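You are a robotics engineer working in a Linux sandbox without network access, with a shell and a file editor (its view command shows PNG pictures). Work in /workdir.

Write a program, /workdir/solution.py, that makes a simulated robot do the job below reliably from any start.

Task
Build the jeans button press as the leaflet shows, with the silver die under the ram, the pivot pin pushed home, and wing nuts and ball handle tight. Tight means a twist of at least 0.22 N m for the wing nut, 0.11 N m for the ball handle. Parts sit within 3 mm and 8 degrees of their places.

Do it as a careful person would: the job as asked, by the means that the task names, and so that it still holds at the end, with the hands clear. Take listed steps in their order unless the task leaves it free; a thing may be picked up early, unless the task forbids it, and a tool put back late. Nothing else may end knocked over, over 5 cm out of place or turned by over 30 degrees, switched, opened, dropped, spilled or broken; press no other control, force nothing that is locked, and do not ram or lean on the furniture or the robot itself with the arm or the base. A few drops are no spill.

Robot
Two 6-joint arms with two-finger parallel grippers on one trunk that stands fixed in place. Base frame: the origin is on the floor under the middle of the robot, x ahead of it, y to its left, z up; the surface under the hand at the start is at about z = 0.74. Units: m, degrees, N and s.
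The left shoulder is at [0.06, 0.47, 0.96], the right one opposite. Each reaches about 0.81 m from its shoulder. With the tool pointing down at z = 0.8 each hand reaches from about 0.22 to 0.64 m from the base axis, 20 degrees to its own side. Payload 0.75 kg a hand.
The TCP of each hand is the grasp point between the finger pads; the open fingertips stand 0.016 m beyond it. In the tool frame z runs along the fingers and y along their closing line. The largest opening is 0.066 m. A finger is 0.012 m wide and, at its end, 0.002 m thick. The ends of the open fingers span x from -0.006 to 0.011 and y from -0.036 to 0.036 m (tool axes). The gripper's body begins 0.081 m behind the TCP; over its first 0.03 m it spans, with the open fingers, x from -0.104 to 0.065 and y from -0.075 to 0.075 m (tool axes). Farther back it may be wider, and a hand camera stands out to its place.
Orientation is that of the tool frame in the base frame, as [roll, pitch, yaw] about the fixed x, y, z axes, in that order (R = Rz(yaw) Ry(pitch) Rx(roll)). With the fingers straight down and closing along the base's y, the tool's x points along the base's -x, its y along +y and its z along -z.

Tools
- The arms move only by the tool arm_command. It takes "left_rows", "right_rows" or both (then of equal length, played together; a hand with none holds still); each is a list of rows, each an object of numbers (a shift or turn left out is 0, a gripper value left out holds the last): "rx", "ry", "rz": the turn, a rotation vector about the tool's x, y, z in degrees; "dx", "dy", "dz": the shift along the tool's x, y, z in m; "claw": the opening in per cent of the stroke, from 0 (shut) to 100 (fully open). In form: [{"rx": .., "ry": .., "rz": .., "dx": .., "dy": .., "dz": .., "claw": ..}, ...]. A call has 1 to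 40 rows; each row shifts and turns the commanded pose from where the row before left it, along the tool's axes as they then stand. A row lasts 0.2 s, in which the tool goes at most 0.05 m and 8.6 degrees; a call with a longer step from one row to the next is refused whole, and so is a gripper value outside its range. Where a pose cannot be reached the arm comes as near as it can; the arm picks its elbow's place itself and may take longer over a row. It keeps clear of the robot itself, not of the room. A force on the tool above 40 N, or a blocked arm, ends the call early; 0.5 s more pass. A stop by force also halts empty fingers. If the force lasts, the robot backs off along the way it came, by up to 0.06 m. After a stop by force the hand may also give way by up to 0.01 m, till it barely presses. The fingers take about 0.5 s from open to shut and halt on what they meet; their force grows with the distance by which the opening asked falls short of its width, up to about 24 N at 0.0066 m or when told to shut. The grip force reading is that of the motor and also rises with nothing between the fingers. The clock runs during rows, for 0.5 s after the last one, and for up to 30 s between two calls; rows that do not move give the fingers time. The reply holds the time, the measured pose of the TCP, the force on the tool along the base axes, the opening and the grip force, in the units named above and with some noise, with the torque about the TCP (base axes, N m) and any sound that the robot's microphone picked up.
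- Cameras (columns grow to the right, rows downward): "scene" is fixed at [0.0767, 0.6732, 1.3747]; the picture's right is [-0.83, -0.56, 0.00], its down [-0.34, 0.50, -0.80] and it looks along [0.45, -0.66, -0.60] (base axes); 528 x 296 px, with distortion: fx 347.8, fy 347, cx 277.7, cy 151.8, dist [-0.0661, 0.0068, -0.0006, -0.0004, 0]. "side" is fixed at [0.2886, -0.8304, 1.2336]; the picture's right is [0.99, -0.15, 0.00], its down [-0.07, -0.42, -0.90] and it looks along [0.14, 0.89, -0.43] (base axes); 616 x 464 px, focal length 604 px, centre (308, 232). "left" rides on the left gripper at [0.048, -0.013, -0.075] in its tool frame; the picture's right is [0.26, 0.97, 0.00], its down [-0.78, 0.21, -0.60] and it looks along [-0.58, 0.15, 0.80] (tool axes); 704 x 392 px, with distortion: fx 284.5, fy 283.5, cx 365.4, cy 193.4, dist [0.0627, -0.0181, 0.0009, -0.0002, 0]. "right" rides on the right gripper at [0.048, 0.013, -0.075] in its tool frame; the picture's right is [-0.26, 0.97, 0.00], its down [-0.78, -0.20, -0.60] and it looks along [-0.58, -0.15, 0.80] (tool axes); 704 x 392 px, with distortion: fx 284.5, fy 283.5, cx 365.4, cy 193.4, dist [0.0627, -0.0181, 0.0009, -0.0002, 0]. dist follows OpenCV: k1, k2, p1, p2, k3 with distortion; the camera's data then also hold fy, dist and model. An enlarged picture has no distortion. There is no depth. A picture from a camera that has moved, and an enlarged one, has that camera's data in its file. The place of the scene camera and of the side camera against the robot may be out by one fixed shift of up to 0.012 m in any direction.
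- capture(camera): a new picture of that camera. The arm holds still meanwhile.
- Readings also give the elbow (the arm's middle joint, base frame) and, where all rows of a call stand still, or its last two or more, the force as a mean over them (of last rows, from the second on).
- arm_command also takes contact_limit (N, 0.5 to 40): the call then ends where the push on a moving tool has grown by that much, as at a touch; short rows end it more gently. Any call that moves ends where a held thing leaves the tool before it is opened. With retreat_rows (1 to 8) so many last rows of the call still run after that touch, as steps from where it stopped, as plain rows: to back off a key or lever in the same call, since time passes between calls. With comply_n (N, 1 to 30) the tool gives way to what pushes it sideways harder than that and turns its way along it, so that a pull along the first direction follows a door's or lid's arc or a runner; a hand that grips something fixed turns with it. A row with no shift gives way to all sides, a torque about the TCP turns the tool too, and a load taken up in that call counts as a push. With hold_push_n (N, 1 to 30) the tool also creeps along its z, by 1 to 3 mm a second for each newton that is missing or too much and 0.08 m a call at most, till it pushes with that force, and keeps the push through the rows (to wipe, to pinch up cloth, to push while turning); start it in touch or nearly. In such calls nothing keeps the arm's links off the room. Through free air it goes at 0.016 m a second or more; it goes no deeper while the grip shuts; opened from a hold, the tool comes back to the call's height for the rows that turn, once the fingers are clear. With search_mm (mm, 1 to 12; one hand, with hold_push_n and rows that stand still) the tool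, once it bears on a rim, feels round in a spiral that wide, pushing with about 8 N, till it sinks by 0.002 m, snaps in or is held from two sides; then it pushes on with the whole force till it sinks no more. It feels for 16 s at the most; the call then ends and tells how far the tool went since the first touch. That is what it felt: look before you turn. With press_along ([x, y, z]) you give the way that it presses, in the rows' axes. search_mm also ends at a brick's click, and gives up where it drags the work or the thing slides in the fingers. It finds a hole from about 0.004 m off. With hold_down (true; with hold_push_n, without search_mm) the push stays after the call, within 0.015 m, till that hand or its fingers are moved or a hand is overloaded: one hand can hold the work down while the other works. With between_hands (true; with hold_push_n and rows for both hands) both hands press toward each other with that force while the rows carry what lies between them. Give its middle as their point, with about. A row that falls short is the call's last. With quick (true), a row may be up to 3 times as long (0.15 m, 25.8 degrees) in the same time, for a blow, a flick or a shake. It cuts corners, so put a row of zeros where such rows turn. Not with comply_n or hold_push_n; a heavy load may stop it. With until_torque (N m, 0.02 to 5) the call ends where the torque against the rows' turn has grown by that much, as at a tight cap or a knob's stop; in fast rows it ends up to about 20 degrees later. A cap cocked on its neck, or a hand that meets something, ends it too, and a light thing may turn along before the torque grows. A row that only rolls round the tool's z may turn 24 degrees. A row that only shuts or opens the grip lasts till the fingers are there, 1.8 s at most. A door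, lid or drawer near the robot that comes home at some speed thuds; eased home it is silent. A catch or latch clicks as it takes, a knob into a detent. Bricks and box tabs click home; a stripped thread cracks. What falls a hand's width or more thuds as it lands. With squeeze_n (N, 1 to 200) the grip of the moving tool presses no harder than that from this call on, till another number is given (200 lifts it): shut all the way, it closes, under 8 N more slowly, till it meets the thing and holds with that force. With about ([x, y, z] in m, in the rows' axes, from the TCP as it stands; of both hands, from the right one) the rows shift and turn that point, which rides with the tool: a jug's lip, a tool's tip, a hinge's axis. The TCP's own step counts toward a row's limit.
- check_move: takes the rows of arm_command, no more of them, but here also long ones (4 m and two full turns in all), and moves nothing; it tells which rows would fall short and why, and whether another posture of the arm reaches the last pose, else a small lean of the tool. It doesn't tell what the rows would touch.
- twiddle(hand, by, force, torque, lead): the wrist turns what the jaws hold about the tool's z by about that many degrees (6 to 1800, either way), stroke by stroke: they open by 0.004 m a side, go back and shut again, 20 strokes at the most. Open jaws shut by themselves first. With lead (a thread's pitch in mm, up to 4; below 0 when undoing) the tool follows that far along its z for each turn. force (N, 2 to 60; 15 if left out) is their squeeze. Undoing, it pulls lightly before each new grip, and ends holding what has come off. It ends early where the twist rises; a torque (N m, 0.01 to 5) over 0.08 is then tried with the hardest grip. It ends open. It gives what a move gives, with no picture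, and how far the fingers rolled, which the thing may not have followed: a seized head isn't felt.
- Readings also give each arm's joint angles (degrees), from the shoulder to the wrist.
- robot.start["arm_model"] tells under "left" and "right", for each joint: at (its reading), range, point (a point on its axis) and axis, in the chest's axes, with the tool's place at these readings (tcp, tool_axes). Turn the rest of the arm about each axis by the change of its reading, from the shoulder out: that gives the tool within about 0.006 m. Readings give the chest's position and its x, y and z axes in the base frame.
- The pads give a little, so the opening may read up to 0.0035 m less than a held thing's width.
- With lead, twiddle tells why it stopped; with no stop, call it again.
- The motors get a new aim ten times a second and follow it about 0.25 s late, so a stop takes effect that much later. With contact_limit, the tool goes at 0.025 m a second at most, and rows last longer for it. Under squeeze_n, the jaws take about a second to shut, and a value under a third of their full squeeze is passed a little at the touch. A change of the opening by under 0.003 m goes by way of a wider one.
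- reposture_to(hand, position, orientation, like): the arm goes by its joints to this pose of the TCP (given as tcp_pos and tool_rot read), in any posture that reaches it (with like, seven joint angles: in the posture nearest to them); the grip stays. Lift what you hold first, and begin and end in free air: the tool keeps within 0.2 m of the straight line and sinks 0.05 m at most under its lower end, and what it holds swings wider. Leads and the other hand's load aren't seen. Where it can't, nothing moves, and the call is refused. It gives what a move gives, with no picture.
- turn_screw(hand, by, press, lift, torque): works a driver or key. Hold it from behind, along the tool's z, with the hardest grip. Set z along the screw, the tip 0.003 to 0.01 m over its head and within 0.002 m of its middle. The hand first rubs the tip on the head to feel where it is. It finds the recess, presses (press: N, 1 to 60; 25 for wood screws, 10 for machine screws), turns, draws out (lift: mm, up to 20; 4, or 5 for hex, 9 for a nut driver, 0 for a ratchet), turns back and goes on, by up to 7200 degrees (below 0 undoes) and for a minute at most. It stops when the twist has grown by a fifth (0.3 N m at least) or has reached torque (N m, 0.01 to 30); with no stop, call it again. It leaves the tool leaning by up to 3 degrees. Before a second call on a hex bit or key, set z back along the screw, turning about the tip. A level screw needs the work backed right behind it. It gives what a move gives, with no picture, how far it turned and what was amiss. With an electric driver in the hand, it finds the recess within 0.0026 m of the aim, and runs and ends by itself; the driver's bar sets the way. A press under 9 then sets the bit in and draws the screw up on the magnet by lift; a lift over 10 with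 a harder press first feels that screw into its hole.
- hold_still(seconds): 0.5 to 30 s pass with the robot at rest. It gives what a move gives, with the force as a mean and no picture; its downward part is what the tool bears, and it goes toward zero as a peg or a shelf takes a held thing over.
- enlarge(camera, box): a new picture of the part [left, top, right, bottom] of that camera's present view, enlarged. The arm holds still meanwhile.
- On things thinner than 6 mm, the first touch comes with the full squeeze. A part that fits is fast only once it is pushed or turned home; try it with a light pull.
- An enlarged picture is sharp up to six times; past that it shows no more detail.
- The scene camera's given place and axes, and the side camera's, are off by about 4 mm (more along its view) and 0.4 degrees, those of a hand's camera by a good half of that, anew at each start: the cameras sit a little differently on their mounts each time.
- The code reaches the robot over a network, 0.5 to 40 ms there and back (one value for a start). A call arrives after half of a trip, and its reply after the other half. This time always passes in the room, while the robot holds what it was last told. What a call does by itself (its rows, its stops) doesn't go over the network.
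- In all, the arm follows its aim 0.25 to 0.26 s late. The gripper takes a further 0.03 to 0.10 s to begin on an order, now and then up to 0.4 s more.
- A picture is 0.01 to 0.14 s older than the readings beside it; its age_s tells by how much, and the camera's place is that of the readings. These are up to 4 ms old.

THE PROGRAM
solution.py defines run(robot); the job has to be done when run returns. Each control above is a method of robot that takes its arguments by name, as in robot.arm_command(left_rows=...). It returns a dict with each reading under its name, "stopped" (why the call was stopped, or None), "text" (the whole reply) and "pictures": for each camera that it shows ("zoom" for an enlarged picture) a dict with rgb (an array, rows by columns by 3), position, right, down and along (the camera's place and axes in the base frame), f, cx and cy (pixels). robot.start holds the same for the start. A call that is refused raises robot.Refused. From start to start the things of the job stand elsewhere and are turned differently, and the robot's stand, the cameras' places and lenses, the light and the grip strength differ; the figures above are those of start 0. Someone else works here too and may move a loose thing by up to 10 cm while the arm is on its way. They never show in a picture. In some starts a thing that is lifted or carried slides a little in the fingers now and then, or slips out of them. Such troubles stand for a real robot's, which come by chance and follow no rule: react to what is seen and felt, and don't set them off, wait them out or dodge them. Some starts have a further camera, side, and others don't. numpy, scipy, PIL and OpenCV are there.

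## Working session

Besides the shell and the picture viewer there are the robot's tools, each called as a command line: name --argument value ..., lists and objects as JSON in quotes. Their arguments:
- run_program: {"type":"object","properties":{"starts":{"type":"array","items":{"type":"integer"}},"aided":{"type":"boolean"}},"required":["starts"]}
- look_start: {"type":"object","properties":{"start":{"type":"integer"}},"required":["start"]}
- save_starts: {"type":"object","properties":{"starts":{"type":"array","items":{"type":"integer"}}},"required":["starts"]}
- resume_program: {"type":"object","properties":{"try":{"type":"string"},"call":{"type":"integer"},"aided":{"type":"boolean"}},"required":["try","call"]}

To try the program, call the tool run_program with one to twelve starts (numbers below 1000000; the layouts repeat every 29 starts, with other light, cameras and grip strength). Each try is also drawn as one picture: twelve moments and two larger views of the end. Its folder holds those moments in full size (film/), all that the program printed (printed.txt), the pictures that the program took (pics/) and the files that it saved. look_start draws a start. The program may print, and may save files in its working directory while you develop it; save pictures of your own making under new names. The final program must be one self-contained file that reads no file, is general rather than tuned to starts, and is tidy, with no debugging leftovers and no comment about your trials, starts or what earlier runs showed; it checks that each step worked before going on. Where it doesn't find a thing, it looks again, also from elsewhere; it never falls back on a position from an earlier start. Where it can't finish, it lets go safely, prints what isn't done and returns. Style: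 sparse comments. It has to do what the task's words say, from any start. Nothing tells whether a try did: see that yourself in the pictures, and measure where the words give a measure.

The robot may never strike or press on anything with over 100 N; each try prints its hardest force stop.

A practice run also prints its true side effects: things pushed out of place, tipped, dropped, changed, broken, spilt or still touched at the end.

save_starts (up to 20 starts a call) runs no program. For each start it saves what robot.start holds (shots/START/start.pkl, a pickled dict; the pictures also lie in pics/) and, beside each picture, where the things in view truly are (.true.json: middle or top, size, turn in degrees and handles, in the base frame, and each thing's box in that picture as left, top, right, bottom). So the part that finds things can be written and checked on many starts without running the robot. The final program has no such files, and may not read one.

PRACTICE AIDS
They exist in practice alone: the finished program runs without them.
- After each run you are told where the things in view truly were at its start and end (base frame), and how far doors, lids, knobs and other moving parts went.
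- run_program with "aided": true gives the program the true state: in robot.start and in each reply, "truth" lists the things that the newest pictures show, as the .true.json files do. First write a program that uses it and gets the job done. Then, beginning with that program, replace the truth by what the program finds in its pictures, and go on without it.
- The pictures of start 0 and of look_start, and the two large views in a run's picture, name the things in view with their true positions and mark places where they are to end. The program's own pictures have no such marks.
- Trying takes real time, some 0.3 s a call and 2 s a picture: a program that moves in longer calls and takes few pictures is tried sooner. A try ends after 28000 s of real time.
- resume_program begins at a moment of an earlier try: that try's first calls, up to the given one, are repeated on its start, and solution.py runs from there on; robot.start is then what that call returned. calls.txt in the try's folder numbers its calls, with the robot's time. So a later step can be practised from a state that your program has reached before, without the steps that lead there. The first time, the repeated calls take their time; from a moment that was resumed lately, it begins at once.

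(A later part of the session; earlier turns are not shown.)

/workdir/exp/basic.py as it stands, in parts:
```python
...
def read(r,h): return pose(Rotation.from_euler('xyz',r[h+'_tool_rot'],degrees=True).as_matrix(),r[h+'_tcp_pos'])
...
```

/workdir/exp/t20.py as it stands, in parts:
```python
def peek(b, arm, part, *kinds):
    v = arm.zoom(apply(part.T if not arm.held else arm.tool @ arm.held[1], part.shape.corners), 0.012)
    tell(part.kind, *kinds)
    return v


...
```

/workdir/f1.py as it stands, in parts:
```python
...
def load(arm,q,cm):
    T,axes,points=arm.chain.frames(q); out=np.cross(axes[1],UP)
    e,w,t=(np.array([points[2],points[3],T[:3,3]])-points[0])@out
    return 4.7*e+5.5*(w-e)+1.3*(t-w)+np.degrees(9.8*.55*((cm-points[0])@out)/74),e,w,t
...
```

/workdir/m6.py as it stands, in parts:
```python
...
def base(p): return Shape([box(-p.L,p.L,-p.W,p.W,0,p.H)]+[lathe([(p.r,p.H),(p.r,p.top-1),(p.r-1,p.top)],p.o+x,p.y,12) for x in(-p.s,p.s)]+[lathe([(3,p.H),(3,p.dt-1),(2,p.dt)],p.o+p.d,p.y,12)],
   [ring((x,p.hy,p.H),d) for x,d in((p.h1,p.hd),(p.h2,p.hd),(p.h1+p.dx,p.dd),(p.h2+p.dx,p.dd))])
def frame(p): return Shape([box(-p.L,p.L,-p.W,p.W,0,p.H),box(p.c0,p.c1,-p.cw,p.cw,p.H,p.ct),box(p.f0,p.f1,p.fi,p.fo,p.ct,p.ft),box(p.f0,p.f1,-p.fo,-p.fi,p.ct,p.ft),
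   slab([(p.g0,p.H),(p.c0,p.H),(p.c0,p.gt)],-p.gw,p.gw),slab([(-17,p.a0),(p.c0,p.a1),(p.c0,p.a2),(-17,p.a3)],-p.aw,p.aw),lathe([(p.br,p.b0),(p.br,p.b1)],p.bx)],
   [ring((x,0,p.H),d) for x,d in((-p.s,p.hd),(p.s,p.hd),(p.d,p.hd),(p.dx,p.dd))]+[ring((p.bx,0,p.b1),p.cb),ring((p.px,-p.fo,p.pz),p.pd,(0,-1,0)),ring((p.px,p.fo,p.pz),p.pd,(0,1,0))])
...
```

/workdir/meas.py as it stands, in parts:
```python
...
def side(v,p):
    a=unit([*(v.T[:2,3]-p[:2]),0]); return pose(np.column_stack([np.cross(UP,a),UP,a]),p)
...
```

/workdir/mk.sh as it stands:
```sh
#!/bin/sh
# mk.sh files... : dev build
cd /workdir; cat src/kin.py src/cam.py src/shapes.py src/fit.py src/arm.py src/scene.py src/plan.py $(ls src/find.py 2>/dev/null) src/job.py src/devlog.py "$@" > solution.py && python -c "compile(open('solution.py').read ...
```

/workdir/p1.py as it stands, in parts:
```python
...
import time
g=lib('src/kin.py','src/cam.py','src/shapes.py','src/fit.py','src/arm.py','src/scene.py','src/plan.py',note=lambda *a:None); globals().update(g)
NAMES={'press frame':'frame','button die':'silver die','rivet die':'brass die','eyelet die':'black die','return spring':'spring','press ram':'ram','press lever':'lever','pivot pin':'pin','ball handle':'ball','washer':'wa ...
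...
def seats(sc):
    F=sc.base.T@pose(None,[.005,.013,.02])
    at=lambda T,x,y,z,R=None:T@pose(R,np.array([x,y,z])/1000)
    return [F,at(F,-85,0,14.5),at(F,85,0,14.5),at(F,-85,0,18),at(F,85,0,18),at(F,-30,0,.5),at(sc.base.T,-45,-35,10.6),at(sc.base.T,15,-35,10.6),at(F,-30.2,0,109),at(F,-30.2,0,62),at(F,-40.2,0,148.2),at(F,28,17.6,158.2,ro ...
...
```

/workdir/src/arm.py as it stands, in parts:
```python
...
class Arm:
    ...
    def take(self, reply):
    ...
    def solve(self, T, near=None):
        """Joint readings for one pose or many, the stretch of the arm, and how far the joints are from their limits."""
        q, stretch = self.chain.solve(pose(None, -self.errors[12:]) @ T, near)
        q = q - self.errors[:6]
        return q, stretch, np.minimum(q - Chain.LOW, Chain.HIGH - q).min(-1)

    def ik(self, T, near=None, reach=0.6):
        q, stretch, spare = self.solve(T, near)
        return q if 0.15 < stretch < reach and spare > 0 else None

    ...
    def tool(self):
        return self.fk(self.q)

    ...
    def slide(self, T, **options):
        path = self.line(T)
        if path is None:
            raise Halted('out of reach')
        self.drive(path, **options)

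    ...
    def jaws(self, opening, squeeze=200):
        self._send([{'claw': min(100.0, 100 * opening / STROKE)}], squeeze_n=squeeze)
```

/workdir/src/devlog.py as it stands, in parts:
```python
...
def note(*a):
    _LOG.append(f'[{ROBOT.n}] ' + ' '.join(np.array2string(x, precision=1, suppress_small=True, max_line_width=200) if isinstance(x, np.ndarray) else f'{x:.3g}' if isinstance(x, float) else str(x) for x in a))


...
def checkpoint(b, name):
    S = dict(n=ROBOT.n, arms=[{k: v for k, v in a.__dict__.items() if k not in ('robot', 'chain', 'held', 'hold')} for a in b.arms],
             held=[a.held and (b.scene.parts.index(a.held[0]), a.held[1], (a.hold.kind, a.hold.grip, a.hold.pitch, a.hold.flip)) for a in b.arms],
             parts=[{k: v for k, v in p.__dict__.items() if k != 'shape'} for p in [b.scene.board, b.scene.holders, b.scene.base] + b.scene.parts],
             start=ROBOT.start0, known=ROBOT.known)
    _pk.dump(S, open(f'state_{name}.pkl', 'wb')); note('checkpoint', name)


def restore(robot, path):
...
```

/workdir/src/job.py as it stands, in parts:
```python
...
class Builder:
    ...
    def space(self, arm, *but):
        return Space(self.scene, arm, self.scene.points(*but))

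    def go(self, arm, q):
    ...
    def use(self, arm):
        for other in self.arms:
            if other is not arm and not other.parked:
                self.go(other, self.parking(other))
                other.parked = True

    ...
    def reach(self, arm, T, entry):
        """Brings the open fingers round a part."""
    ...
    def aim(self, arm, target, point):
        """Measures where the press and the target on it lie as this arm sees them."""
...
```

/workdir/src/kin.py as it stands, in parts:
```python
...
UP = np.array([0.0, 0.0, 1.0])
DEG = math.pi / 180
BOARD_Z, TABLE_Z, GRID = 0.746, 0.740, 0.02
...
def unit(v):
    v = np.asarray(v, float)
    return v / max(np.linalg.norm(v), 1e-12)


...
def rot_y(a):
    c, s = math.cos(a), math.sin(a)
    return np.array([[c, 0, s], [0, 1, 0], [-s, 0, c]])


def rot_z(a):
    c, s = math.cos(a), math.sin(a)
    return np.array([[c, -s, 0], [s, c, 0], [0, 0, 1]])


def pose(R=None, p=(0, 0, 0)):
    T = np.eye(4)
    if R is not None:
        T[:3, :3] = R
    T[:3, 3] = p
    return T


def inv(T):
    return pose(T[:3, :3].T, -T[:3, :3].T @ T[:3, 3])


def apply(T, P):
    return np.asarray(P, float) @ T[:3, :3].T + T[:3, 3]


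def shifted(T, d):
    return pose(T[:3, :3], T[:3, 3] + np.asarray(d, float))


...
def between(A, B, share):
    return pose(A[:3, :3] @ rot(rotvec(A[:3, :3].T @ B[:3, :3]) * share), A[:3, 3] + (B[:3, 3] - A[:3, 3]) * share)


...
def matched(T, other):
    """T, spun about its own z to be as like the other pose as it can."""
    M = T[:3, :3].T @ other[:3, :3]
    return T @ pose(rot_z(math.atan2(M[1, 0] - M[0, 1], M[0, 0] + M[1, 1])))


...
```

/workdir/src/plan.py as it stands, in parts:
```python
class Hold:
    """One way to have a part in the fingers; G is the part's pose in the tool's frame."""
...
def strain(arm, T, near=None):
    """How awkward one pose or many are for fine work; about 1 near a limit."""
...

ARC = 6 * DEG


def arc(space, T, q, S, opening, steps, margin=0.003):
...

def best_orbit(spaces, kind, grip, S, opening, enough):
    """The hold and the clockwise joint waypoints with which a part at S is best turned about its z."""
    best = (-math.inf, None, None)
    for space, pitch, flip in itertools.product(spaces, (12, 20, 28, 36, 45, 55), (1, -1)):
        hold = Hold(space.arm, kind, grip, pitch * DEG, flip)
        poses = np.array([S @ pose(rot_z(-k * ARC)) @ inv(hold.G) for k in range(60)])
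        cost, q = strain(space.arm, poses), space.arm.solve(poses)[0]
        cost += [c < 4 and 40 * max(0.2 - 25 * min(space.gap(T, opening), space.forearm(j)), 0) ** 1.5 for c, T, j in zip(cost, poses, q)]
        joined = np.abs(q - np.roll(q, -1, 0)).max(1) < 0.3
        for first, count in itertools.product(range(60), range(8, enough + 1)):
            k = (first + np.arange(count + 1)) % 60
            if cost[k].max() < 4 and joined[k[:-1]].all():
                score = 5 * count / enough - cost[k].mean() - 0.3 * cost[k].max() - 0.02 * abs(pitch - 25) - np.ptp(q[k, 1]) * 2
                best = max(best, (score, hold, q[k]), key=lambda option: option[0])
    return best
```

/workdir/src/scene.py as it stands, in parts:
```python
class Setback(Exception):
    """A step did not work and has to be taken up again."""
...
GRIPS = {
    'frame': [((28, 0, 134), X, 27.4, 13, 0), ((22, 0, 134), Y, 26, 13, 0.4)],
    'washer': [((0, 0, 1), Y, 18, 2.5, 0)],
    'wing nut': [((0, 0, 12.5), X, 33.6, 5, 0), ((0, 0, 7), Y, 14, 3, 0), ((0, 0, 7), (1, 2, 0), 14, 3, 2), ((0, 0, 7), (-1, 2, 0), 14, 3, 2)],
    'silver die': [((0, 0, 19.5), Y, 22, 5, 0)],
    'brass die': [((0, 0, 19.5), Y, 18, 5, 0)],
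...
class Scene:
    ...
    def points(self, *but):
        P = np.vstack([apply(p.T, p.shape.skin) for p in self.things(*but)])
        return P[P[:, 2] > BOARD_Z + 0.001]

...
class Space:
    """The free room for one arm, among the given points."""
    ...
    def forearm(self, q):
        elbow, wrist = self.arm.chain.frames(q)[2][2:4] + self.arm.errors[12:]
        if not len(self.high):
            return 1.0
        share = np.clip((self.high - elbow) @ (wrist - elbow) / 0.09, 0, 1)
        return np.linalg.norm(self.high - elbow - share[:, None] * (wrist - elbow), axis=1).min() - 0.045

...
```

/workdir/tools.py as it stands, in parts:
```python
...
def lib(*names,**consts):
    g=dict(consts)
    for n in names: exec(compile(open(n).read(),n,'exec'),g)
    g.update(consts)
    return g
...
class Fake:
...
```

```bash
cd /workdir && cut -c1-200 runs/028_start7/notes.txt | cut -d']' -f2-
```

```text
 === gamma 0 share 0.666 start 6.83 of 120 [-2.5  3.1  0.8]
     0 turned -0.3 roll 0.04 Tz -0.02 w 32.8 32.5 [-3.7, 3.4, 0.7] lag [-0.1 -0.5 -0.7  0.3  0.  -0.2] 59 -88 [0.427, 0.082, 0.765]
     2 turned 1.3 roll -0.11 Tz 0.15 w 32.8 33 [-0.3, -0.4, 1.5] lag [ 0.3 -2.1  0.3 -0.7 -0.8  1.4]
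     4 turned 3.4 roll -0.07 Tz 0.10 w 32.8 33 [2.4, -3.2, -1.9] lag [ 0.2 -2.  -0.  -0.  -0.3  0.6]
     6 turned 5.4 roll -0.15 Tz 0.19 w 32.8 33.2 [2.0, -2.6, -0.4] lag [ 0.2 -2.  -0.   0.1 -0.3  0.5]
     8 turned 7.2 roll -0.10 Tz 0.15 w 32.8 33.1 [2.1, -2.7, -1.1] lag [ 0.2 -2.   0.   0.1 -0.4  0.7] 52 -88 [0.427, 0.082, 0.765]
    10 turned 9.2 roll -0.13 Tz 0.19 w 32.8 32.7 [2.2, -3.8, -3.0] lag [ 0.1 -2.   0.   0.3 -0.4  0.6]
    12 turned 10.4 roll -0.20 Tz 0.14 w 32.8 33.1 [-4.3, 2.0, 1.7] lag [ 0.3 -0.3 -0.7 -0.6  0.   2.2]
    14 turned 12.8 roll -0.17 Tz 0.21 w 32.8 32.9 [-4.5, 1.9, 2.1] lag [ 0.2 -0.3 -0.7 -0.1  0.1  1.3]
    16 turned 14.8 roll -0.22 Tz 0.27 w 32.8 33 [-4.4, 2.1, 0.5] lag [ 0.2 -0.3 -0.8  0.   0.2  1.2] 45 -88 [0.427, 0.082, 0.765]
    18 turned 16.7 roll -0.21 Tz 0.26 w 32.8 32.9 [-3.7, 2.4, 1.7] lag [ 0.2 -0.3 -0.8  0.1  0.3  1.2]
    20 turned 18.7 roll -0.26 Tz 0.27 w 32.8 32.4 [-3.4, 1.0, -0.3] lag [ 0.2 -0.3 -0.7 -0.5  0.   1.9]
    22 turned 21.0 roll -0.26 Tz 0.30 w 32.8 33.3 [-4.9, 2.6, 1.7] lag [ 0.1 -0.3 -0.8  0.   0.2  1. ]
    24 turned 22.6 roll -0.25 Tz 0.27 w 32.8 32.7 [-3.9, 1.3, 0.5] lag [ 0.1 -0.3 -0.9  0.1  0.4  1.3] 38 -88 [0.427, 0.082, 0.765]
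    26 turned 24.9 roll -0.26 Tz 0.29 w 32.8 33.1 [-2.7, 1.0, 1.3] lag [ 0.2 -0.3 -0.6 -0.4 -0.   1.5]
    28 turned 26.6 roll -0.26 Tz 0.32 w 32.8 33.4 [-4.5, 2.4, 1.1] lag [ 0.3 -0.4 -0.6 -0.4  0.1  1.9]
    30 turned 28.4 roll -0.32 Tz 0.36 w 32.8 32.9 [-2.2, 0.2, 0.2] lag [ 0.2 -0.3 -0.8 -0.2  0.4  1.9]
 === gamma 90 share 0.592 start 122 of 120 [-3.1  2.8  0.8]
     0 turned 0.2 roll -0.00 Tz 0.04 w 12.5 33.5 [-2.8, 0.4, 0.1] lag [ 0.2 -0.7 -0.3 -0.1  0.3  0. ] 34 -88 [0.427, 0.083, 0.765]
     2 turned 1.3 roll -0.15 Tz 0.16 w 12.5 32.6 [-4.3, 2.0, 0.2] lag [-0.1 -0.4 -0.9  0.2  0.5  0.6]
     4 turned 3.2 roll -0.14 Tz 0.18 w 12.5 32.8 [-4.6, 1.9, -0.1] lag [ 0.1 -0.4 -0.8 -0.2  0.4  1.1]
     6 turned 5.3 roll -0.12 Tz 0.14 w 12.5 33.2 [-6.1, 2.7, -0.3] lag [-0.1 -0.5 -0.7  0.2  0.2  0.7]
     8 turned 7.2 roll -0.14 Tz 0.18 w 12.7 33 [-4.4, 3.3, -0.3] lag [ 0.  -0.5 -0.7 -0.1  0.3  1. ] 34 -88 [0.427, 0.083, 0.765]
    10 turned 9.2 roll -0.18 Tz 0.22 w 12.7 33 [-4.6, 2.6, -0.1] lag [-0.1 -0.3 -1.1  0.1  0.7  0.7]
    12 turned 11.1 roll -0.16 Tz 0.18 w 12.7 33 [-3.9, 3.9, 2.9] lag [-0.1 -0.4 -1.   0.2  0.5  0.7]
    14 turned 13.3 roll -0.19 Tz 0.18 w 12.7 33.3 [-2.2, 2.9, 2.4] lag [-0.1 -0.5 -0.7  0.1  0.2  0.7]
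    16 turned 15.0 roll -0.13 Tz 0.17 w 12.7 32 [-4.5, 3.0, -0.1] lag [-0.1 -0.3 -1.1  0.1  0.7  0.8] 34 -88 [0.427, 0.083, 0.765]
    18 turned 16.9 roll -0.20 Tz 0.23 w 12.7 33.5 [-6.0, 1.9, 0.0] lag [-0.2 -0.3 -1.   0.1  0.6  0.9]
    20 turned 19.0 roll -0.12 Tz 0.17 w 12.7 33 [-5.2, 2.8, 0.2] lag [-0.1 -0.5 -0.6  0.   0.2  1. ]
    22 turned 21.4 roll -0.15 Tz 0.17 w 12.7 32.8 [-4.4, 3.6, -0.3] lag [-0.2 -0.7 -0.5  0.2  0.   0.5]
    24 turned 23.0 roll -0.15 Tz 0.19 w 12.7 32.8 [-2.8, 3.7, 2.1] lag [-0.2 -0.3 -1.   0.3  0.7  0.7] 34 -88 [0.427, 0.083, 0.765]
    26 turned 25.3 roll -0.19 Tz 0.35 w 12.7 32.9 [-3.3, 3.5, 0.4] lag [-0.2 -0.6 -0.6  0.2  0.1  0.6]
    28 turned 25.6 roll -0.41 Tz 0.52 w 12.7 32.5 [-4.7, 3.8, 0.6] lag [-0.4 -0.4 -1.1  0.7  0.6  1.8]
    30 turned 27.7 roll -0.38 Tz 0.60 w 12.7 33 [-5.3, 3.9, 0.7] lag [-0.4 -0.6 -0.6  0.8 -0.   1.7]
    32 turned 28.1 roll -0.65 Tz 0.82 w 12.7 33.1 [-2.8, 3.5, 6.7] lag [-0.6 -0.3 -1.1  1.2  0.6  3. ] 33 -88 [0.426, 0.082, 0.766]
    34 turned 30.0 roll -0.83 Tz 1.02 w 12.7 32.8 [-5.0, 3.4, 2.1] lag [-0.6 -0.1 -1.1  1.2  0.6  3. ]
    36 turned 32.1 roll -0.77 Tz 1.09 w 13.0 32.9 [-2.9, 2.9, 1.5] lag [-0.6 -0.4 -0.3  1.1 -0.   3.1]
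    38 turned 33.8 roll -0.84 Tz 1.18 w 13.0 32.8 [-3.7, 3.0, 3.7] lag [-0.6 -0.3 -0.3  1.2  0.   3.4]
    40 turned 35.3 roll -0.88 Tz 1.25 w 13.0 33.1 [-4.4, 2.4, 5.1] lag [-0.7 -0.1 -0.4  1.4  0.   3.7] 28 -89 [0.428, 0.081, 0.77]
    42 turned 37.2 roll -0.96 Tz 1.33 w 13.0 32.9 [-4.6, 4.4, 4.3] lag [-0.7 -0.  -0.5  1.5 -0.   3.9]
    44 turned 38.8 roll -1.02 Tz 1.39 w 13.0 33.2 [-5.7, 4.1, 7.6] lag [-0.7  0.1 -0.5  1.7 -0.1  4.1]
    46 turned 40.7 roll -1.05 Tz 1.42 w 13.0 32.8 [-5.2, 5.4, 7.7] lag [-0.8  0.2 -0.6  1.9 -0.2  4.2]
    48 turned 41.5 roll -1.26 Tz 1.72 w 13.0 33.2 [-3.4, 2.2, 15.9] lag [-0.9  0.4 -0.8  2.2 -0.   5.1] 22 -90 [0.427, 0.081, 0.772]
    50 turned 44.1 roll -1.17 Tz 1.53 w 13.0 33 [-6.8, 4.5, 10.3] lag [-0.8  0.5 -0.8  2.2 -0.3  4.6]
    52 turned 45.3 roll -1.33 Tz 1.77 w 13.0 32.9 [-4.4, 4.3, 18.0] lag [-0.9  0.6 -0.9  2.4 -0.3  5.3]
    54 turned 47.5 roll -1.34 Tz 1.81 w 13.0 33.4 [-7.2, 5.5, 17.5] lag [-0.8  0.8 -1.   2.4 -0.4  5.2]
    56 turned 49.0 roll -1.45 Tz 1.95 w 13.0 32.8 [-6.8, 5.3, 20.3] lag [-0.8  1.  -1.1  2.5 -0.4  5.8] 15 -91 [0.425, 0.08, 0.776]
    58 turned 51.2 roll -1.44 Tz 1.85 w 13.0 32.9 [-9.5, 6.6, 17.8] lag [-0.8  0.8 -0.7  2.5 -1.   5.6]
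    60 turned 52.7 roll -1.42 Tz 1.92 w 13.3 33 [-8.6, 4.9, 22.7] lag [-0.7  0.9 -0.8  2.6 -1.   6.2]
    62 turned 54.6 roll -1.53 Tz 2.12 w 13.3 33.5 [-8.4, 5.6, 23.5] lag [-0.7  0.9 -0.5  2.6 -1.4  6.3]
    64 turned 56.2 roll -1.62 Tz 2.18 w 13.3 33.4 [-9.9, 6.2, 24.5] lag [-0.6  1.  -0.5  2.6 -1.4  6.8] 8 -91 [0.423, 0.079, 0.779]
 === gamma -12 share 0.204 start 43.7 of 120 [-3.7  3.8  0.8]
     0 turned -0.4 roll -0.15 Tz 0.20 w 21.3 33 [3.4, -3.6, -0.2] lag [ 0.1 -2.2 -0.2 -0.  -0.2  0.5] 2 -97 [0.418, 0.081, 0.766]
    >> reposture_to stopped (left hand): the held thing left the tool; the commanded pose is now the measured one stopped (left hand): the held thing left the tool; the commanded pose is now the 
 Traceback (most recent call last):
  File "solution.py", line 1680, in run
    try: main(ROBOT)
         ~~~~^^^^^^^
  File "solution.py", line 1734, in main
    twist_test(b, 3)
    ~~~~~~~~~~^^^^^^
  File "solution.py", line 1726, in twist_test
    arm._order(q + np.where(q > before, high, low))
    ~~~~~~~~~~^^^^^^^^^^^^^^^^^^^^^^^^^^^^^^^^^^^^^
  File "solution.py", line 712, in _order
    self._check(self.robot.reposture_to(
    ~~~~~~~~~~~^^^^^^^^^^^^^^^^^^^^^^^^^
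.tolist(), like=like.tolist(),
        ^^^^^^^^^^^^^^^^^^^^^^^^^^^^^^^^^^^^^^^^^^^^^^^^^^^^^^^^^^^^^^^^^^^^^^
).as_euler('xyz', degrees=True).tolist()))
        ^^^^^^^^^^^^^^^^^^^^^^^^^^^^^^^^^^^^^^^^^^^^^^^^^^^^^^^^^^^^^^^^^^^^^^^^^^^^^^^^^^^^^^^^^^^
  File "solution.py", line 724, in _check
)
<run_path>.Halted: stopped (left hand): the held thing left the tool; the commanded pose is now the measured one

 cpu 2.29 clock 759
```

```bash
cd /workdir
cat > exp/e23.py <<'E'


def pinch_poses(b, short):
    F = b.scene.frame.T; out = []
    for arm, pitch, flip in itertools.product(b.arms, range(-90, 91, 10), (1, -1)):
        u = rot_y(pitch * DEG) @ UP
        y = unit(np.array([0, 46, 0]) + 5 * u)
        z = -unit(u - y * (u @ y))
        R = np.column_stack([np.cross(y * flip, z), y * flip, z])
        T = F @ pose(R, (np.array([28, -9.5 - short * 250, 158.2]) + 3.5 * u - R @ (3.2, 0, 16.5)) / 1000)
        q = arm.ik(T); qe = q is not None and arm.ik(shifted(T, -T[:3, 2] * 0.04), q)
        if q is None or qe is None: continue
        sp = b.space(arm)
        gap = min(sp.gap(T, 0.066), sp.forearm(q))
        out.append((float(strain(arm, T)) + (gap < 0.002) * 9, arm.side, pitch, flip, gap, arm, T, qe))
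    out.sort(key=lambda o: o[0])
    for o in out[:5]: note(*o[:5])
    return out[0][5:]


def main(robot):
    now = robot.start
    b = restore(robot, '/workdir/runs/027_start2/state_11.pkl'); sc = b.scene
    for a in b.arms: a.take(now)
    seat = b.seats[11]; part = sc.parts[11]
    part.T = matched(shifted(seat.P, -seat.way * 0.0086), part.T)
    arm, T, q = pinch_poses(b, 0.0086)
    b.use(arm); b.go(arm, q); arm.jaws(0.066)
    F = sc.frame.T
    b.aim(arm, sc.frame, apply(sc.frame.T, (0.028, 0, 0.158)))
    T = sc.frame.T @ inv(F) @ T
    b.reach(arm, T, 0.04); peek(b, arm, part, 'lever', 'frame')
    for w in (58, 54, 51, 48, 45, 42, 39, 0):
        arm.jaws(w / 1000)
        note('asked', w, 'width', arm.width * 1e3, ROBOT.last[arm.side + '_gripper_force'], (arm.tool[:3, 3] - T[:3, 3]) * 1e3); peek(b, arm, part, 'lever', 'frame')
    arm.jaws(0.066); peek(b, arm, part, 'lever', 'frame')
    arm.slide(shifted(arm.tool, -T[:3, 2] * 0.04), pace=0.012); peek(b, arm, part, 'lever', 'frame')
    checkpoint(b, 'pinched')
E
./mk.sh exp/t20.py exp/e23.py; tail -1 runs/027_start2/calls.txt
```

```text
447 532.2 s enlarge
```

resume_program --try "runs/027_start2" --call 447 --aided true

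```text
start 2: the program ran to its end; ended at 572 s after 36 calls; force stops 0; side effects: none; picture: runs/029_start2/film.png
truly, at the start (base frame, m): press frame middle [0.593, -0.29, 0.831], turned 164.0 degrees; washer middle [0.322, 0.125, 0.755], turned -90.0 degrees; washer middle [0.322, 0.075, 0.755], turned -90.0 degrees; button die middle [0.504, 0.226, 0.759], turned 164.0 degrees; rivet die middle [0.329, 0.285, 0.759], turned -59.0 degrees; eyelet die middle [0.278, 0.059, 0.759], turned 173.0 degrees; return spring middle [0.565, 0.152, 0.759], turned -71.0 degrees; press ram middle [0.57, -0.096, 0.789], turned 41.0 degrees; press lever middle [0.384, 0.028, 0.756], turned -90.0 degrees; pivot pin middle [0.378, -0.16, 0.754], turned -90.0 degrees; wing nut middle [0.351, 0.209, 0.755], turned 70.0 degrees; wing nut middle [0.306, -0.248, 0.755], turned 68.0 degrees; ball handle middle [0.317, -0.303, 0.763], turned -42.0 degrees; press base middle [0.479, 0.03, 0.765], turned -90.0 degrees; grey project board middle [0.482, 0.03, 0.758], turned -90.0 degrees
truly, at the end (base frame, m): press frame middle [0.492, 0.026, 0.851], turned -90.0 degrees; washer middle [0.322, 0.125, 0.755], turned -90.0 degrees; washer middle [0.322, 0.075, 0.755], turned -90.0 degrees; button die middle [0.492, 0.056, 0.779], turned -91.0 degrees; rivet die middle [0.444, 0.075, 0.769], turned 165.0 degrees; eyelet die middle [0.444, 0.016, 0.769], turned 59.0 degrees; return spring middle [0.492, 0.056, 0.889], turned -87.0 degrees; press ram middle [0.492, 0.057, 0.871], turned -33.0 degrees; press lever middle [0.491, 0.065, 0.924], turned -89.0 degrees; pivot pin middle [0.484, -0.003, 0.924], turned -88.0 degrees; wing nut middle [0.351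, 0.209, 0.755], turned 70.0 degrees; wing nut middle [0.306, -0.248, 0.755], turned 68.0 degrees; ball handle middle [0.317, -0.303, 0.763], turned -42.0 degrees; press base middle [0.479, 0.03, 0.765], turned -90.0 degrees; grey project board middle [0.482, 0.03, 0.758], turned -90.0 degrees; button press leaflet middle [0.813, 0.014, 0.873], turned -92.0 degrees
```

```bash
cd /workdir && cut -c1-250 runs/029_start2/notes.txt
```

```text
[447] 0.128 right 30 1 0.00305
[447] 0.137 right 40 -1 0.00302
[447] 0.137 right 40 1 0.00302
[447] 0.14 left -40 -1 0.00302
[447] 0.15 left -40 1 0.00302
[447] go right 1 [ 41.4  33.4  63.1  18.9  58.3 126.2]
[451]   aim [-0.   0.7  1.1] [0.1 0.  0.3] 0.547 555
[451]   aim frame [ 0.   0.1 -0.2] [ 0.   0.  -0.3] 0.666 539
[452]    reach [-0.  -0.5  0.5]
[453]    reach [ 0.4  0.3 -0. ]
[454]    reach [ 1.9  1.6 -2.1]
[463]    TRUE frame [-1.  1. 85.] yaw 0 tilt 0 | base [479.  30. 765.] -90
[463]    TRUE lever [-40.  -2. 158.] yaw 2 tilt 0 | base [479.  30. 765.] -90
[463]    TRUE pin [ 28. -16. 157.] yaw 5 tilt 93 | base [479.  30. 765.] -90
[464] asked 58 width 58 0.6 [0.3 0.5 0.3]
[465]    TRUE frame [-1.  1. 85.] yaw 0 tilt 0 | base [479.  30. 765.] -90
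[465]    TRUE lever [-40.  -2. 158.] yaw 2 tilt 0 | base [479.  30. 765.] -90
[465]    TRUE pin [ 28. -14. 157.] yaw 2 tilt 93 | base [479.  30. 765.] -90
[466] asked 54 width 54 0.2 [-0.   0.9  0.4]
[467]    TRUE frame [-1.  1. 85.] yaw 0 tilt 0 | base [479.  30. 765.] -90
[467]    TRUE lever [-40.  -2. 158.] yaw 2 tilt 0 | base [479.  30. 765.] -90
[467]    TRUE pin [ 28. -12. 157.] yaw 2 tilt 93 | base [479.  30. 765.] -90
[468] asked 51 width 51.2 0.5 [0.6 0.4 0.2]
[469]    TRUE frame [-1.  1. 85.] yaw 0 tilt 0 | base [479.  30. 765.] -90
[469]    TRUE lever [-40.  -2. 158.] yaw 2 tilt 0 | base [479.  30. 765.] -90
[469]    TRUE pin [ 28. -10. 158.] yaw 1 tilt 92 | base [479.  30. 765.] -90
[470] asked 48 width 48.4 0.2 [1.  0.3 0.4]
[471]    TRUE frame [-1.  0. 85.] yaw 0 tilt 0 | base [479.  30. 765.] -90
[471]    TRUE lever [-40.  -3. 158.] yaw 2 tilt 0 | base [479.  30. 765.] -90
[471]    TRUE pin [ 28.  -9. 158.] yaw 1 tilt 93 | base [479.  30. 765.] -90
[472] asked 45 width 47 5.2 [1.2 0.2 0.4]
[473]    TRUE frame [-1.  0. 85.] yaw 0 tilt 0 | base [479.  30. 765.] -90
[473]    TRUE lever [-40.  -3. 158.] yaw 2 tilt 1 | base [479.  30. 765.] -90
[473]    TRUE pin [ 28.  -8. 158.] yaw 0 tilt 90 | base [479.  30. 765.] -90
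[474] asked 42 width 46.8 13.1 [1.6 0.2 0.4]
[475]    TRUE frame [-1.  0. 85.] yaw 0 tilt 0 | base [479.  30. 765.] -90
[475]    TRUE lever [-40.  -3. 158.] yaw 2 tilt 0 | base [479.  30. 765.] -90
[475]    TRUE pin [ 28.  -8. 158.] yaw 0 tilt 90 | base [479.  30. 765.] -90
[476] asked 39 width 46.5 28.1 [1.7 0.3 0.4]
[477]    TRUE frame [-1.  0. 85.] yaw 0 tilt 0 | base [479.  30. 765.] -90
[477]    TRUE lever [-40.  -3. 158.] yaw 2 tilt 0 | base [479.  30. 765.] -90
[477]    TRUE pin [ 28.  -8. 158.] yaw 0 tilt 90 | base [479.  30. 765.] -90
[478] asked 0 width 46.5 28.4 [1.9 0.3 0.3]
[479]    TRUE frame [-1.  0. 85.] yaw 0 tilt 0 | base [479.  30. 765.] -90
[479]    TRUE lever [-40.  -3. 158.] yaw 2 tilt 0 | base [479.  30. 765.] -90
[479]    TRUE pin [ 28.  -8. 158.] yaw 0 tilt 90 | base [479.  30. 765.] -90
[481]    TRUE frame [-1.  0. 85.] yaw 0 tilt 0 | base [479.  30. 765.] -90
[481]    TRUE lever [-40.  -1. 158.] yaw 1 tilt 0 | base [479.  30. 765.] -90
[481]    TRUE pin [ 28.  -8. 158.] yaw 2 tilt 92 | base [479.  30. 765.] -90
[483]    TRUE frame [-1.  0. 85.] yaw 0 tilt 0 | base [479.  30. 765.] -90
[483]    TRUE lever [-40.  -1. 158.] yaw 1 tilt 0 | base [479.  30. 765.] -90
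[483]    TRUE pin [ 28.  -8. 158.] yaw 2 tilt 92 | base [479.  30. 765.] -90
[483] checkpoint pinched
[483] cpu 1.45 clock 572
```

```bash
cd /workdir && python - <<'E'
s=open('src/plan.py').read()
s=s[:s.index('def best_orbit')]
s+='''class Orbit:
    """An arc round a screw's axis along which an arm can turn the part with one hold: from the spin high down to low."""

    def __init__(self, hold, high, path, price):
        self.hold, self.high, self.low, self.path, self.price = hold, high, high - ARC * (len(path) - 1), path, price

    def pose(self, S, spin):
        return S @ pose(rot_z(spin)) @ inv(self.hold.G)

    def joints(self, S, spin):
        return self.hold.arm.solve(self.pose(S, spin), self.path[int(np.clip((self.high - spin) / ARC, 0, len(self.path) - 1))])[0]

    def way(self, S, start, end):
        return [self.joints(S, spin) for spin in np.linspace(start, end, 2 + int(abs(end - start) / ARC))[1:]]

    def stroke(self, wings, firm):
        """Where a stroke begins on wings at this spin (or None), and how far it turns them.

        The fingers grip the hub up to 20 degrees off the wings and their tips at 90; a firm stroke needs the angles between.
        """
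        if wings is None:
            return self.high, self.high - self.low
        least, most = np.radians((0, 60) if firm else (-20, 98))
        ahead = (wings - self.high - least) % math.pi + least
        start, ahead = (self.high, ahead) if ahead < most else (self.high - (math.pi + least - ahead), least)
        gain = start - self.low + (ahead - 25 * DEG) * (ahead < 25 * DEG if firm else 25 * DEG < ahead < 70 * DEG)
        return start, (min(gain, 50 * DEG) if firm else gain) if start - self.low > 2 * ARC else -math.inf


def orbits(spaces, kind, S):
    found = []
    for space, pitch, flip in itertools.product(spaces, (12, 18, 24, 30, 37, 45, 55), (1, -1)):
        hold = Hold(space.arm, kind, GRIPS[kind][kind == 'wing nut'], pitch * DEG, flip)
        poses = np.array([S @ pose(rot_z(-k * ARC)) @ inv(hold.G) for k in range(60)])
        cost, q = strain(space.arm, poses), space.arm.solve(poses)[0]
        cost += [c < 4 and 50 * max(0.28 - 40 * min(space.gap(T, SPREAD), space.forearm(j)), 0) ** 1.3 for c, T, j in zip(cost, poses, q)]
        for limit in (1.5, 4):
            linked = (np.abs(q - np.roll(q, -1, 0)).max(1) < 0.3) & (cost < limit) & np.roll(cost < limit, -1)
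            for first in np.flatnonzero(linked & ~np.roll(linked, 1)):
                k = (first + np.arange(min(np.argmin(np.roll(linked, -first)), 30) + 1)) % 60
                if len(k) > 5:
                    found.append(Orbit(hold, -first * ARC, q[k], cost[k].mean() + 0.3 * cost[k].max() + 0.03 * max(pitch - 24, 0)))
    return found


def best_stroke(choices, current, wings, firm):
    """The orbit and the start of the stroke that gains most."""
    def worth(orbit):
        return (orbit.stroke(wings, firm)[1] + 0.5 * (orbit.high - orbit.low) * (not firm)) / DEG - 8 * orbit.price + 45 * (orbit is current)

    orbit = max(choices, key=worth, default=None)
    if orbit is None or worth(orbit) == -math.inf:
        raise Setback('no way to turn the part')
    return orbit, orbit.stroke(wings, firm)[0]
'''
s=s.replace("ARC = 6 * DEG\n","ARC = 6 * DEG\nSPREAD = 0.044\n")
open('src/plan.py','w').write(s)
E
cat > o1.py <<'E'
from tools import *
import time
g=lib('src/kin.py','src/cam.py','src/shapes.py','src/fit.py','src/arm.py','src/scene.py','src/plan.py','src/job.py',note=lambda *a:None); globals().update(g)
np.set_printoptions(precision=0,suppress=True,linewidth=200)
st=pickle.load(open('shots/0/start.pkl','rb'))
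for bx,by in [(.479,-.02),(.529,-.07),(.479,.03),(.479,.13),(.479,-.12),(.529,.03),(.529,.13),(.529,-.12),(.429,.08),(.429,-.12)]:
    b=Builder(Fake(st)); sc=b.scene
    sc.base.T=pose(rot_z(-np.pi/2),[bx,by,BOARD_Z]); sc.board.T=sc.holders.T=pose(None,[bx+.003,by,BOARD_Z])
    sc.frame.T=b.seats[0].P
    for k in (3,4,12):
        if k==12:
            for j in range(5,12): sc.parts[j].T=b.seats[j].P
        spaces=[b.space(a) for a in b.arms]; t=time.time()
        kind=sc.parts[k].kind
        os_=orbits(spaces,kind,b.seats[k].P); t=time.time()-t
        w=0.3; cur=None; n=sw=0; tot=0; used=[]
        try:
          while tot<2150*DEG:
            o,start=best_stroke(os_,cur,w if k<12 else None,False)
            gain=o.stroke(w if k<12 else None,False)[1]
            sw+=o is not cur; cur=o; n+=1; w-=gain; tot+=gain
            if o not in used: used.append(o)
          firm=[round(max(o.stroke(a*DEG,True)[1] for o in os_)/DEG) for a in range(0,180,20)] if k<12 else ''
        except Exception as e: print(bx,by,k,e,len(os_)); continue
        print(bx,by,k,len(os_),'strokes',n,'switches',sw,[(o.hold.arm.side[0],round(o.hold.pitch/DEG),o.hold.flip,round((o.high-o.low)/DEG),round(o.price,1).item()) for o in used],firm,'%.1fs'%t)
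E
python o1.py
```

```text
0.479 -0.02 3 cannot convert float infinity to integer 5
0.479 -0.02 4 cannot convert float infinity to integer 2
0.479 -0.02 12 50 strokes 14 switches 1 [('l', 24, -1, 156, 0.8)]  0.3s
0.529 -0.07 3 no way to turn the part 0
0.529 -0.07 4 cannot convert float infinity to integer 2
0.529 -0.07 12 30 strokes 20 switches 1 [('l', 45, -1, 108, 1.4)]  0.1s
0.479 0.03 3 5 strokes 19 switches 1 [('l', 18, -1, 120, 4.3)] [29, 49, 50, 50, 50, 50, 50, -11, 9] 0.4s
0.479 0.03 4 no way to turn the part 2
0.479 0.03 12 46 strokes 12 switches 1 [('l', 24, -1, 180, 0.5)]  0.3s
0.479 0.13 3 5 strokes 18 switches 1 [('l', 18, -1, 132, 4.2)] [41, 50, 50, 50, 50, 50, 50, 1, 21] 0.5s
0.479 0.13 4 no way to turn the part 0
0.479 0.13 12 42 strokes 12 switches 1 [('l', 12, -1, 180, 0.4)]  0.4s
0.479 -0.12 3 no way to turn the part 0
0.479 -0.12 4 cannot convert float infinity to integer 2
0.479 -0.12 12 53 strokes 18 switches 1 [('r', 45, -1, 120, 1.4)]  0.2s
0.529 0.03 3 cannot convert float infinity to integer 5
0.529 0.03 4 no way to turn the part 0
0.529 0.03 12 46 strokes 15 switches 1 [('l', 30, -1, 150, 0.9)]  0.2s
0.529 0.13 3 5 strokes 18 switches 1 [('l', 18, -1, 126, 4.3)] [35, 50, 50, 50, 50, 50, 50, -5, 15] 0.4s
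0.529 0.13 4 no way to turn the part 0
0.529 0.13 12 46 strokes 12 switches 1 [('l', 24, -1, 180, 0.5)]  0.3s
0.529 -0.12 3 no way to turn the part 0
0.529 -0.12 4 cannot convert float infinity to integer 2
0.529 -0.12 12 35 strokes 24 switches 1 [('r', 45, -1, 90, 1.5)]  0.1s
0.429 0.08 3 5 strokes 18 switches 1 [('l', 18, -1, 132, 4.2)] [41, 50, 50, 50, 50, 50, 50, 1, 21] 0.5s
0.429 0.08 4 no way to turn the part 2
0.429 0.08 12 41 strokes 12 switches 1 [('l', 12, 1, 180, 0.2)]  0.4s
0.429 -0.12 3 no way to turn the part 2
0.429 -0.12 4 cannot convert float infinity to integer 2
0.429 -0.12 12 81 strokes 15 switches 1 [('r', 37, -1, 144, 1.2)]  0.4s
```

```bash
cd /workdir && python - <<'E'
s=open('src/plan.py').read()
s=s.replace('''    found = []
    for space, pitch, flip in itertools.product(spaces, (12,''','''    found = []
    spaces = [Space(space.scene, space.arm, space.points[space.points[:, 2] > S[2, 3] + 0.009]) for space in spaces]
    for space, pitch, flip in itertools.product(spaces, (12,''')
s=s.replace("50 * max(0.28 - 40 * min(space.gap(T, SPREAD), space.forearm(j)), 0) ** 1.3","4 * max(1.4 - 200 * min(space.gap(T, SPREAD), space.forearm(j)), 0) ** 2")
open('src/plan.py','w').write(s)
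s=open('o1.py').read()
s=s.replace("round(max(o.stroke(a*DEG,True)[1] for o in os_)/DEG)","round(max([-1]+[o.stroke(a*DEG,True)[1] for o in os_])/DEG)")
open('o1.py','w').write(s)
E
python o1.py
```

```text
0.479 -0.02 3 37 strokes 19 switches 1 [('l', 30, -1, 120, 1.2)] [11, 31, 50, 50, 50, 50, 50, 50, 48] 0.3s
0.479 -0.02 4 25 strokes 24 switches 2 [('r', 30, 1, 84, 0.7), ('r', 24, 1, 96, 1.9)] [17, 37, 50, 50, 50, 50, 11, 31, 36] 0.3s
0.479 -0.02 12 50 strokes 14 switches 1 [('l', 24, -1, 156, 0.8)]  0.1s
0.529 -0.07 3 26 strokes 24 switches 1 [('l', 37, -1, 90, 2.0)] [-57, 1, 21, 41, 50, 50, 50, 50, -57] 0.2s
0.529 -0.07 4 22 strokes 24 switches 1 [('r', 30, 1, 90, 1.2)] [29, 49, 50, 50, 50, -9, 11, 30, 30] 0.3s
0.529 -0.07 12 30 strokes 20 switches 1 [('l', 45, -1, 108, 1.4)]  0.1s
0.479 0.03 3 37 strokes 18 switches 2 [('l', 18, -1, 126, 0.9), ('l', 24, -1, 132, 1.4)] [35, 50, 50, 50, 50, 50, 50, 50, 36] 0.3s
0.479 0.03 4 30 strokes 36 switches 1 [('r', 30, 1, 78, 1.3)] [42, 37, 50, 50, 50, -9, 11, 31, 42] 0.3s
0.479 0.03 12 46 strokes 12 switches 1 [('l', 24, -1, 180, 0.5)]  0.1s
0.479 0.13 3 28 strokes 13 switches 1 [('l', 24, -1, 156, 1.5)] [50, 50, 50, 50, 50, 50, 50, 48, 33] 0.4s
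0.479 0.13 4 30 strokes 25 switches 1 [('r', 37, -1, 90, 2.2)] [50, 50, 50, 50, -57, -9, 11, 31, 42] 0.3s
0.479 0.13 12 42 strokes 12 switches 1 [('l', 12, -1, 180, 0.4)]  0.2s
0.479 -0.12 3 37 strokes 24 switches 1 [('l', 37, -1, 90, 1.6)] [-13, 7, 27, 42, 50, 50, 50, 50, 48] 0.3s
0.479 -0.12 4 22 strokes 18 switches 1 [('r', 24, 1, 126, 1.8)] [48, 49, 50, 50, 50, 50, 50, 19, 39] 0.4s
0.479 -0.12 12 54 strokes 18 switches 1 [('r', 45, -1, 120, 1.4)]  0.1s
0.529 0.03 3 34 strokes 19 switches 1 [('l', 30, -1, 108, 1.2)] [-1, 19, 39, 50, 50, 50, 50, 50, 42] 0.2s
0.529 0.03 4 29 strokes 47 switches 25 [('r', 30, 1, 54, 1.2), ('r', 45, -1, 30, 1.6), ('r', 45, -1, 60, 2.4)] [36, 37, 50, 50, -57, -9, 11, 31, 36] 0.2s
0.529 0.03 12 46 strokes 15 switches 1 [('l', 30, -1, 150, 0.9)]  0.1s
0.529 0.13 3 28 strokes 18 switches 1 [('l', 18, -1, 132, 1.5)] [41, 50, 50, 50, 50, 50, 50, 42, 21] 0.2s
0.529 0.13 4 7 strokes 59 switches 24 [('r', 55, 1, 36, 3.1), ('r', 45, 1, 30, 2.5), ('r', 37, -1, 54, 3.6)] [47, 50, 50, -57, -57, -57, -1, 19, 36] 0.1s
0.529 0.13 12 46 strokes 12 switches 1 [('l', 24, -1, 180, 0.5)]  0.1s
0.529 -0.12 3 11 strokes 37 switches 24 [('r', 55, -1, 42, 3.2), ('l', 37, -1, 54, 2.9)] [-57, -11, 9, 29, 37, 50, 50, 42, 42] 0.1s
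0.529 -0.12 4 22 strokes 24 switches 1 [('r', 30, 1, 96, 0.9)] [42, 49, 50, 50, 50, 50, -1, 19, 39] 0.2s
0.529 -0.12 12 36 strokes 24 switches 1 [('r', 45, -1, 90, 1.5)]  0.1s
0.429 0.08 3 31 strokes 13 switches 1 [('l', 24, -1, 156, 1.4)] [50, 50, 50, 50, 50, 50, 50, 30, 39] 0.3s
0.429 0.08 4 33 strokes 36 switches 1 [('r', 30, 1, 78, 1.4)] [48, 31, 50, 50, 50, 50, 11, 31, 48] 0.3s
0.429 0.08 12 41 strokes 12 switches 1 [('l', 12, 1, 180, 0.2)]  0.1s
0.429 -0.12 3 56 strokes 19 switches 1 [('l', 30, -1, 108, 1.5)] [-1, 19, 39, 50, 50, 50, 50, 50, 50] 0.3s
0.429 -0.12 4 22 strokes 19 switches 1 [('r', 30, 1, 120, 0.8)] [50, 50, 50, 50, 50, 50, 50, 50, 39] 0.3s
0.429 -0.12 12 82 strokes 15 switches 1 [('r', 37, -1, 144, 1.2)]  0.1s
```

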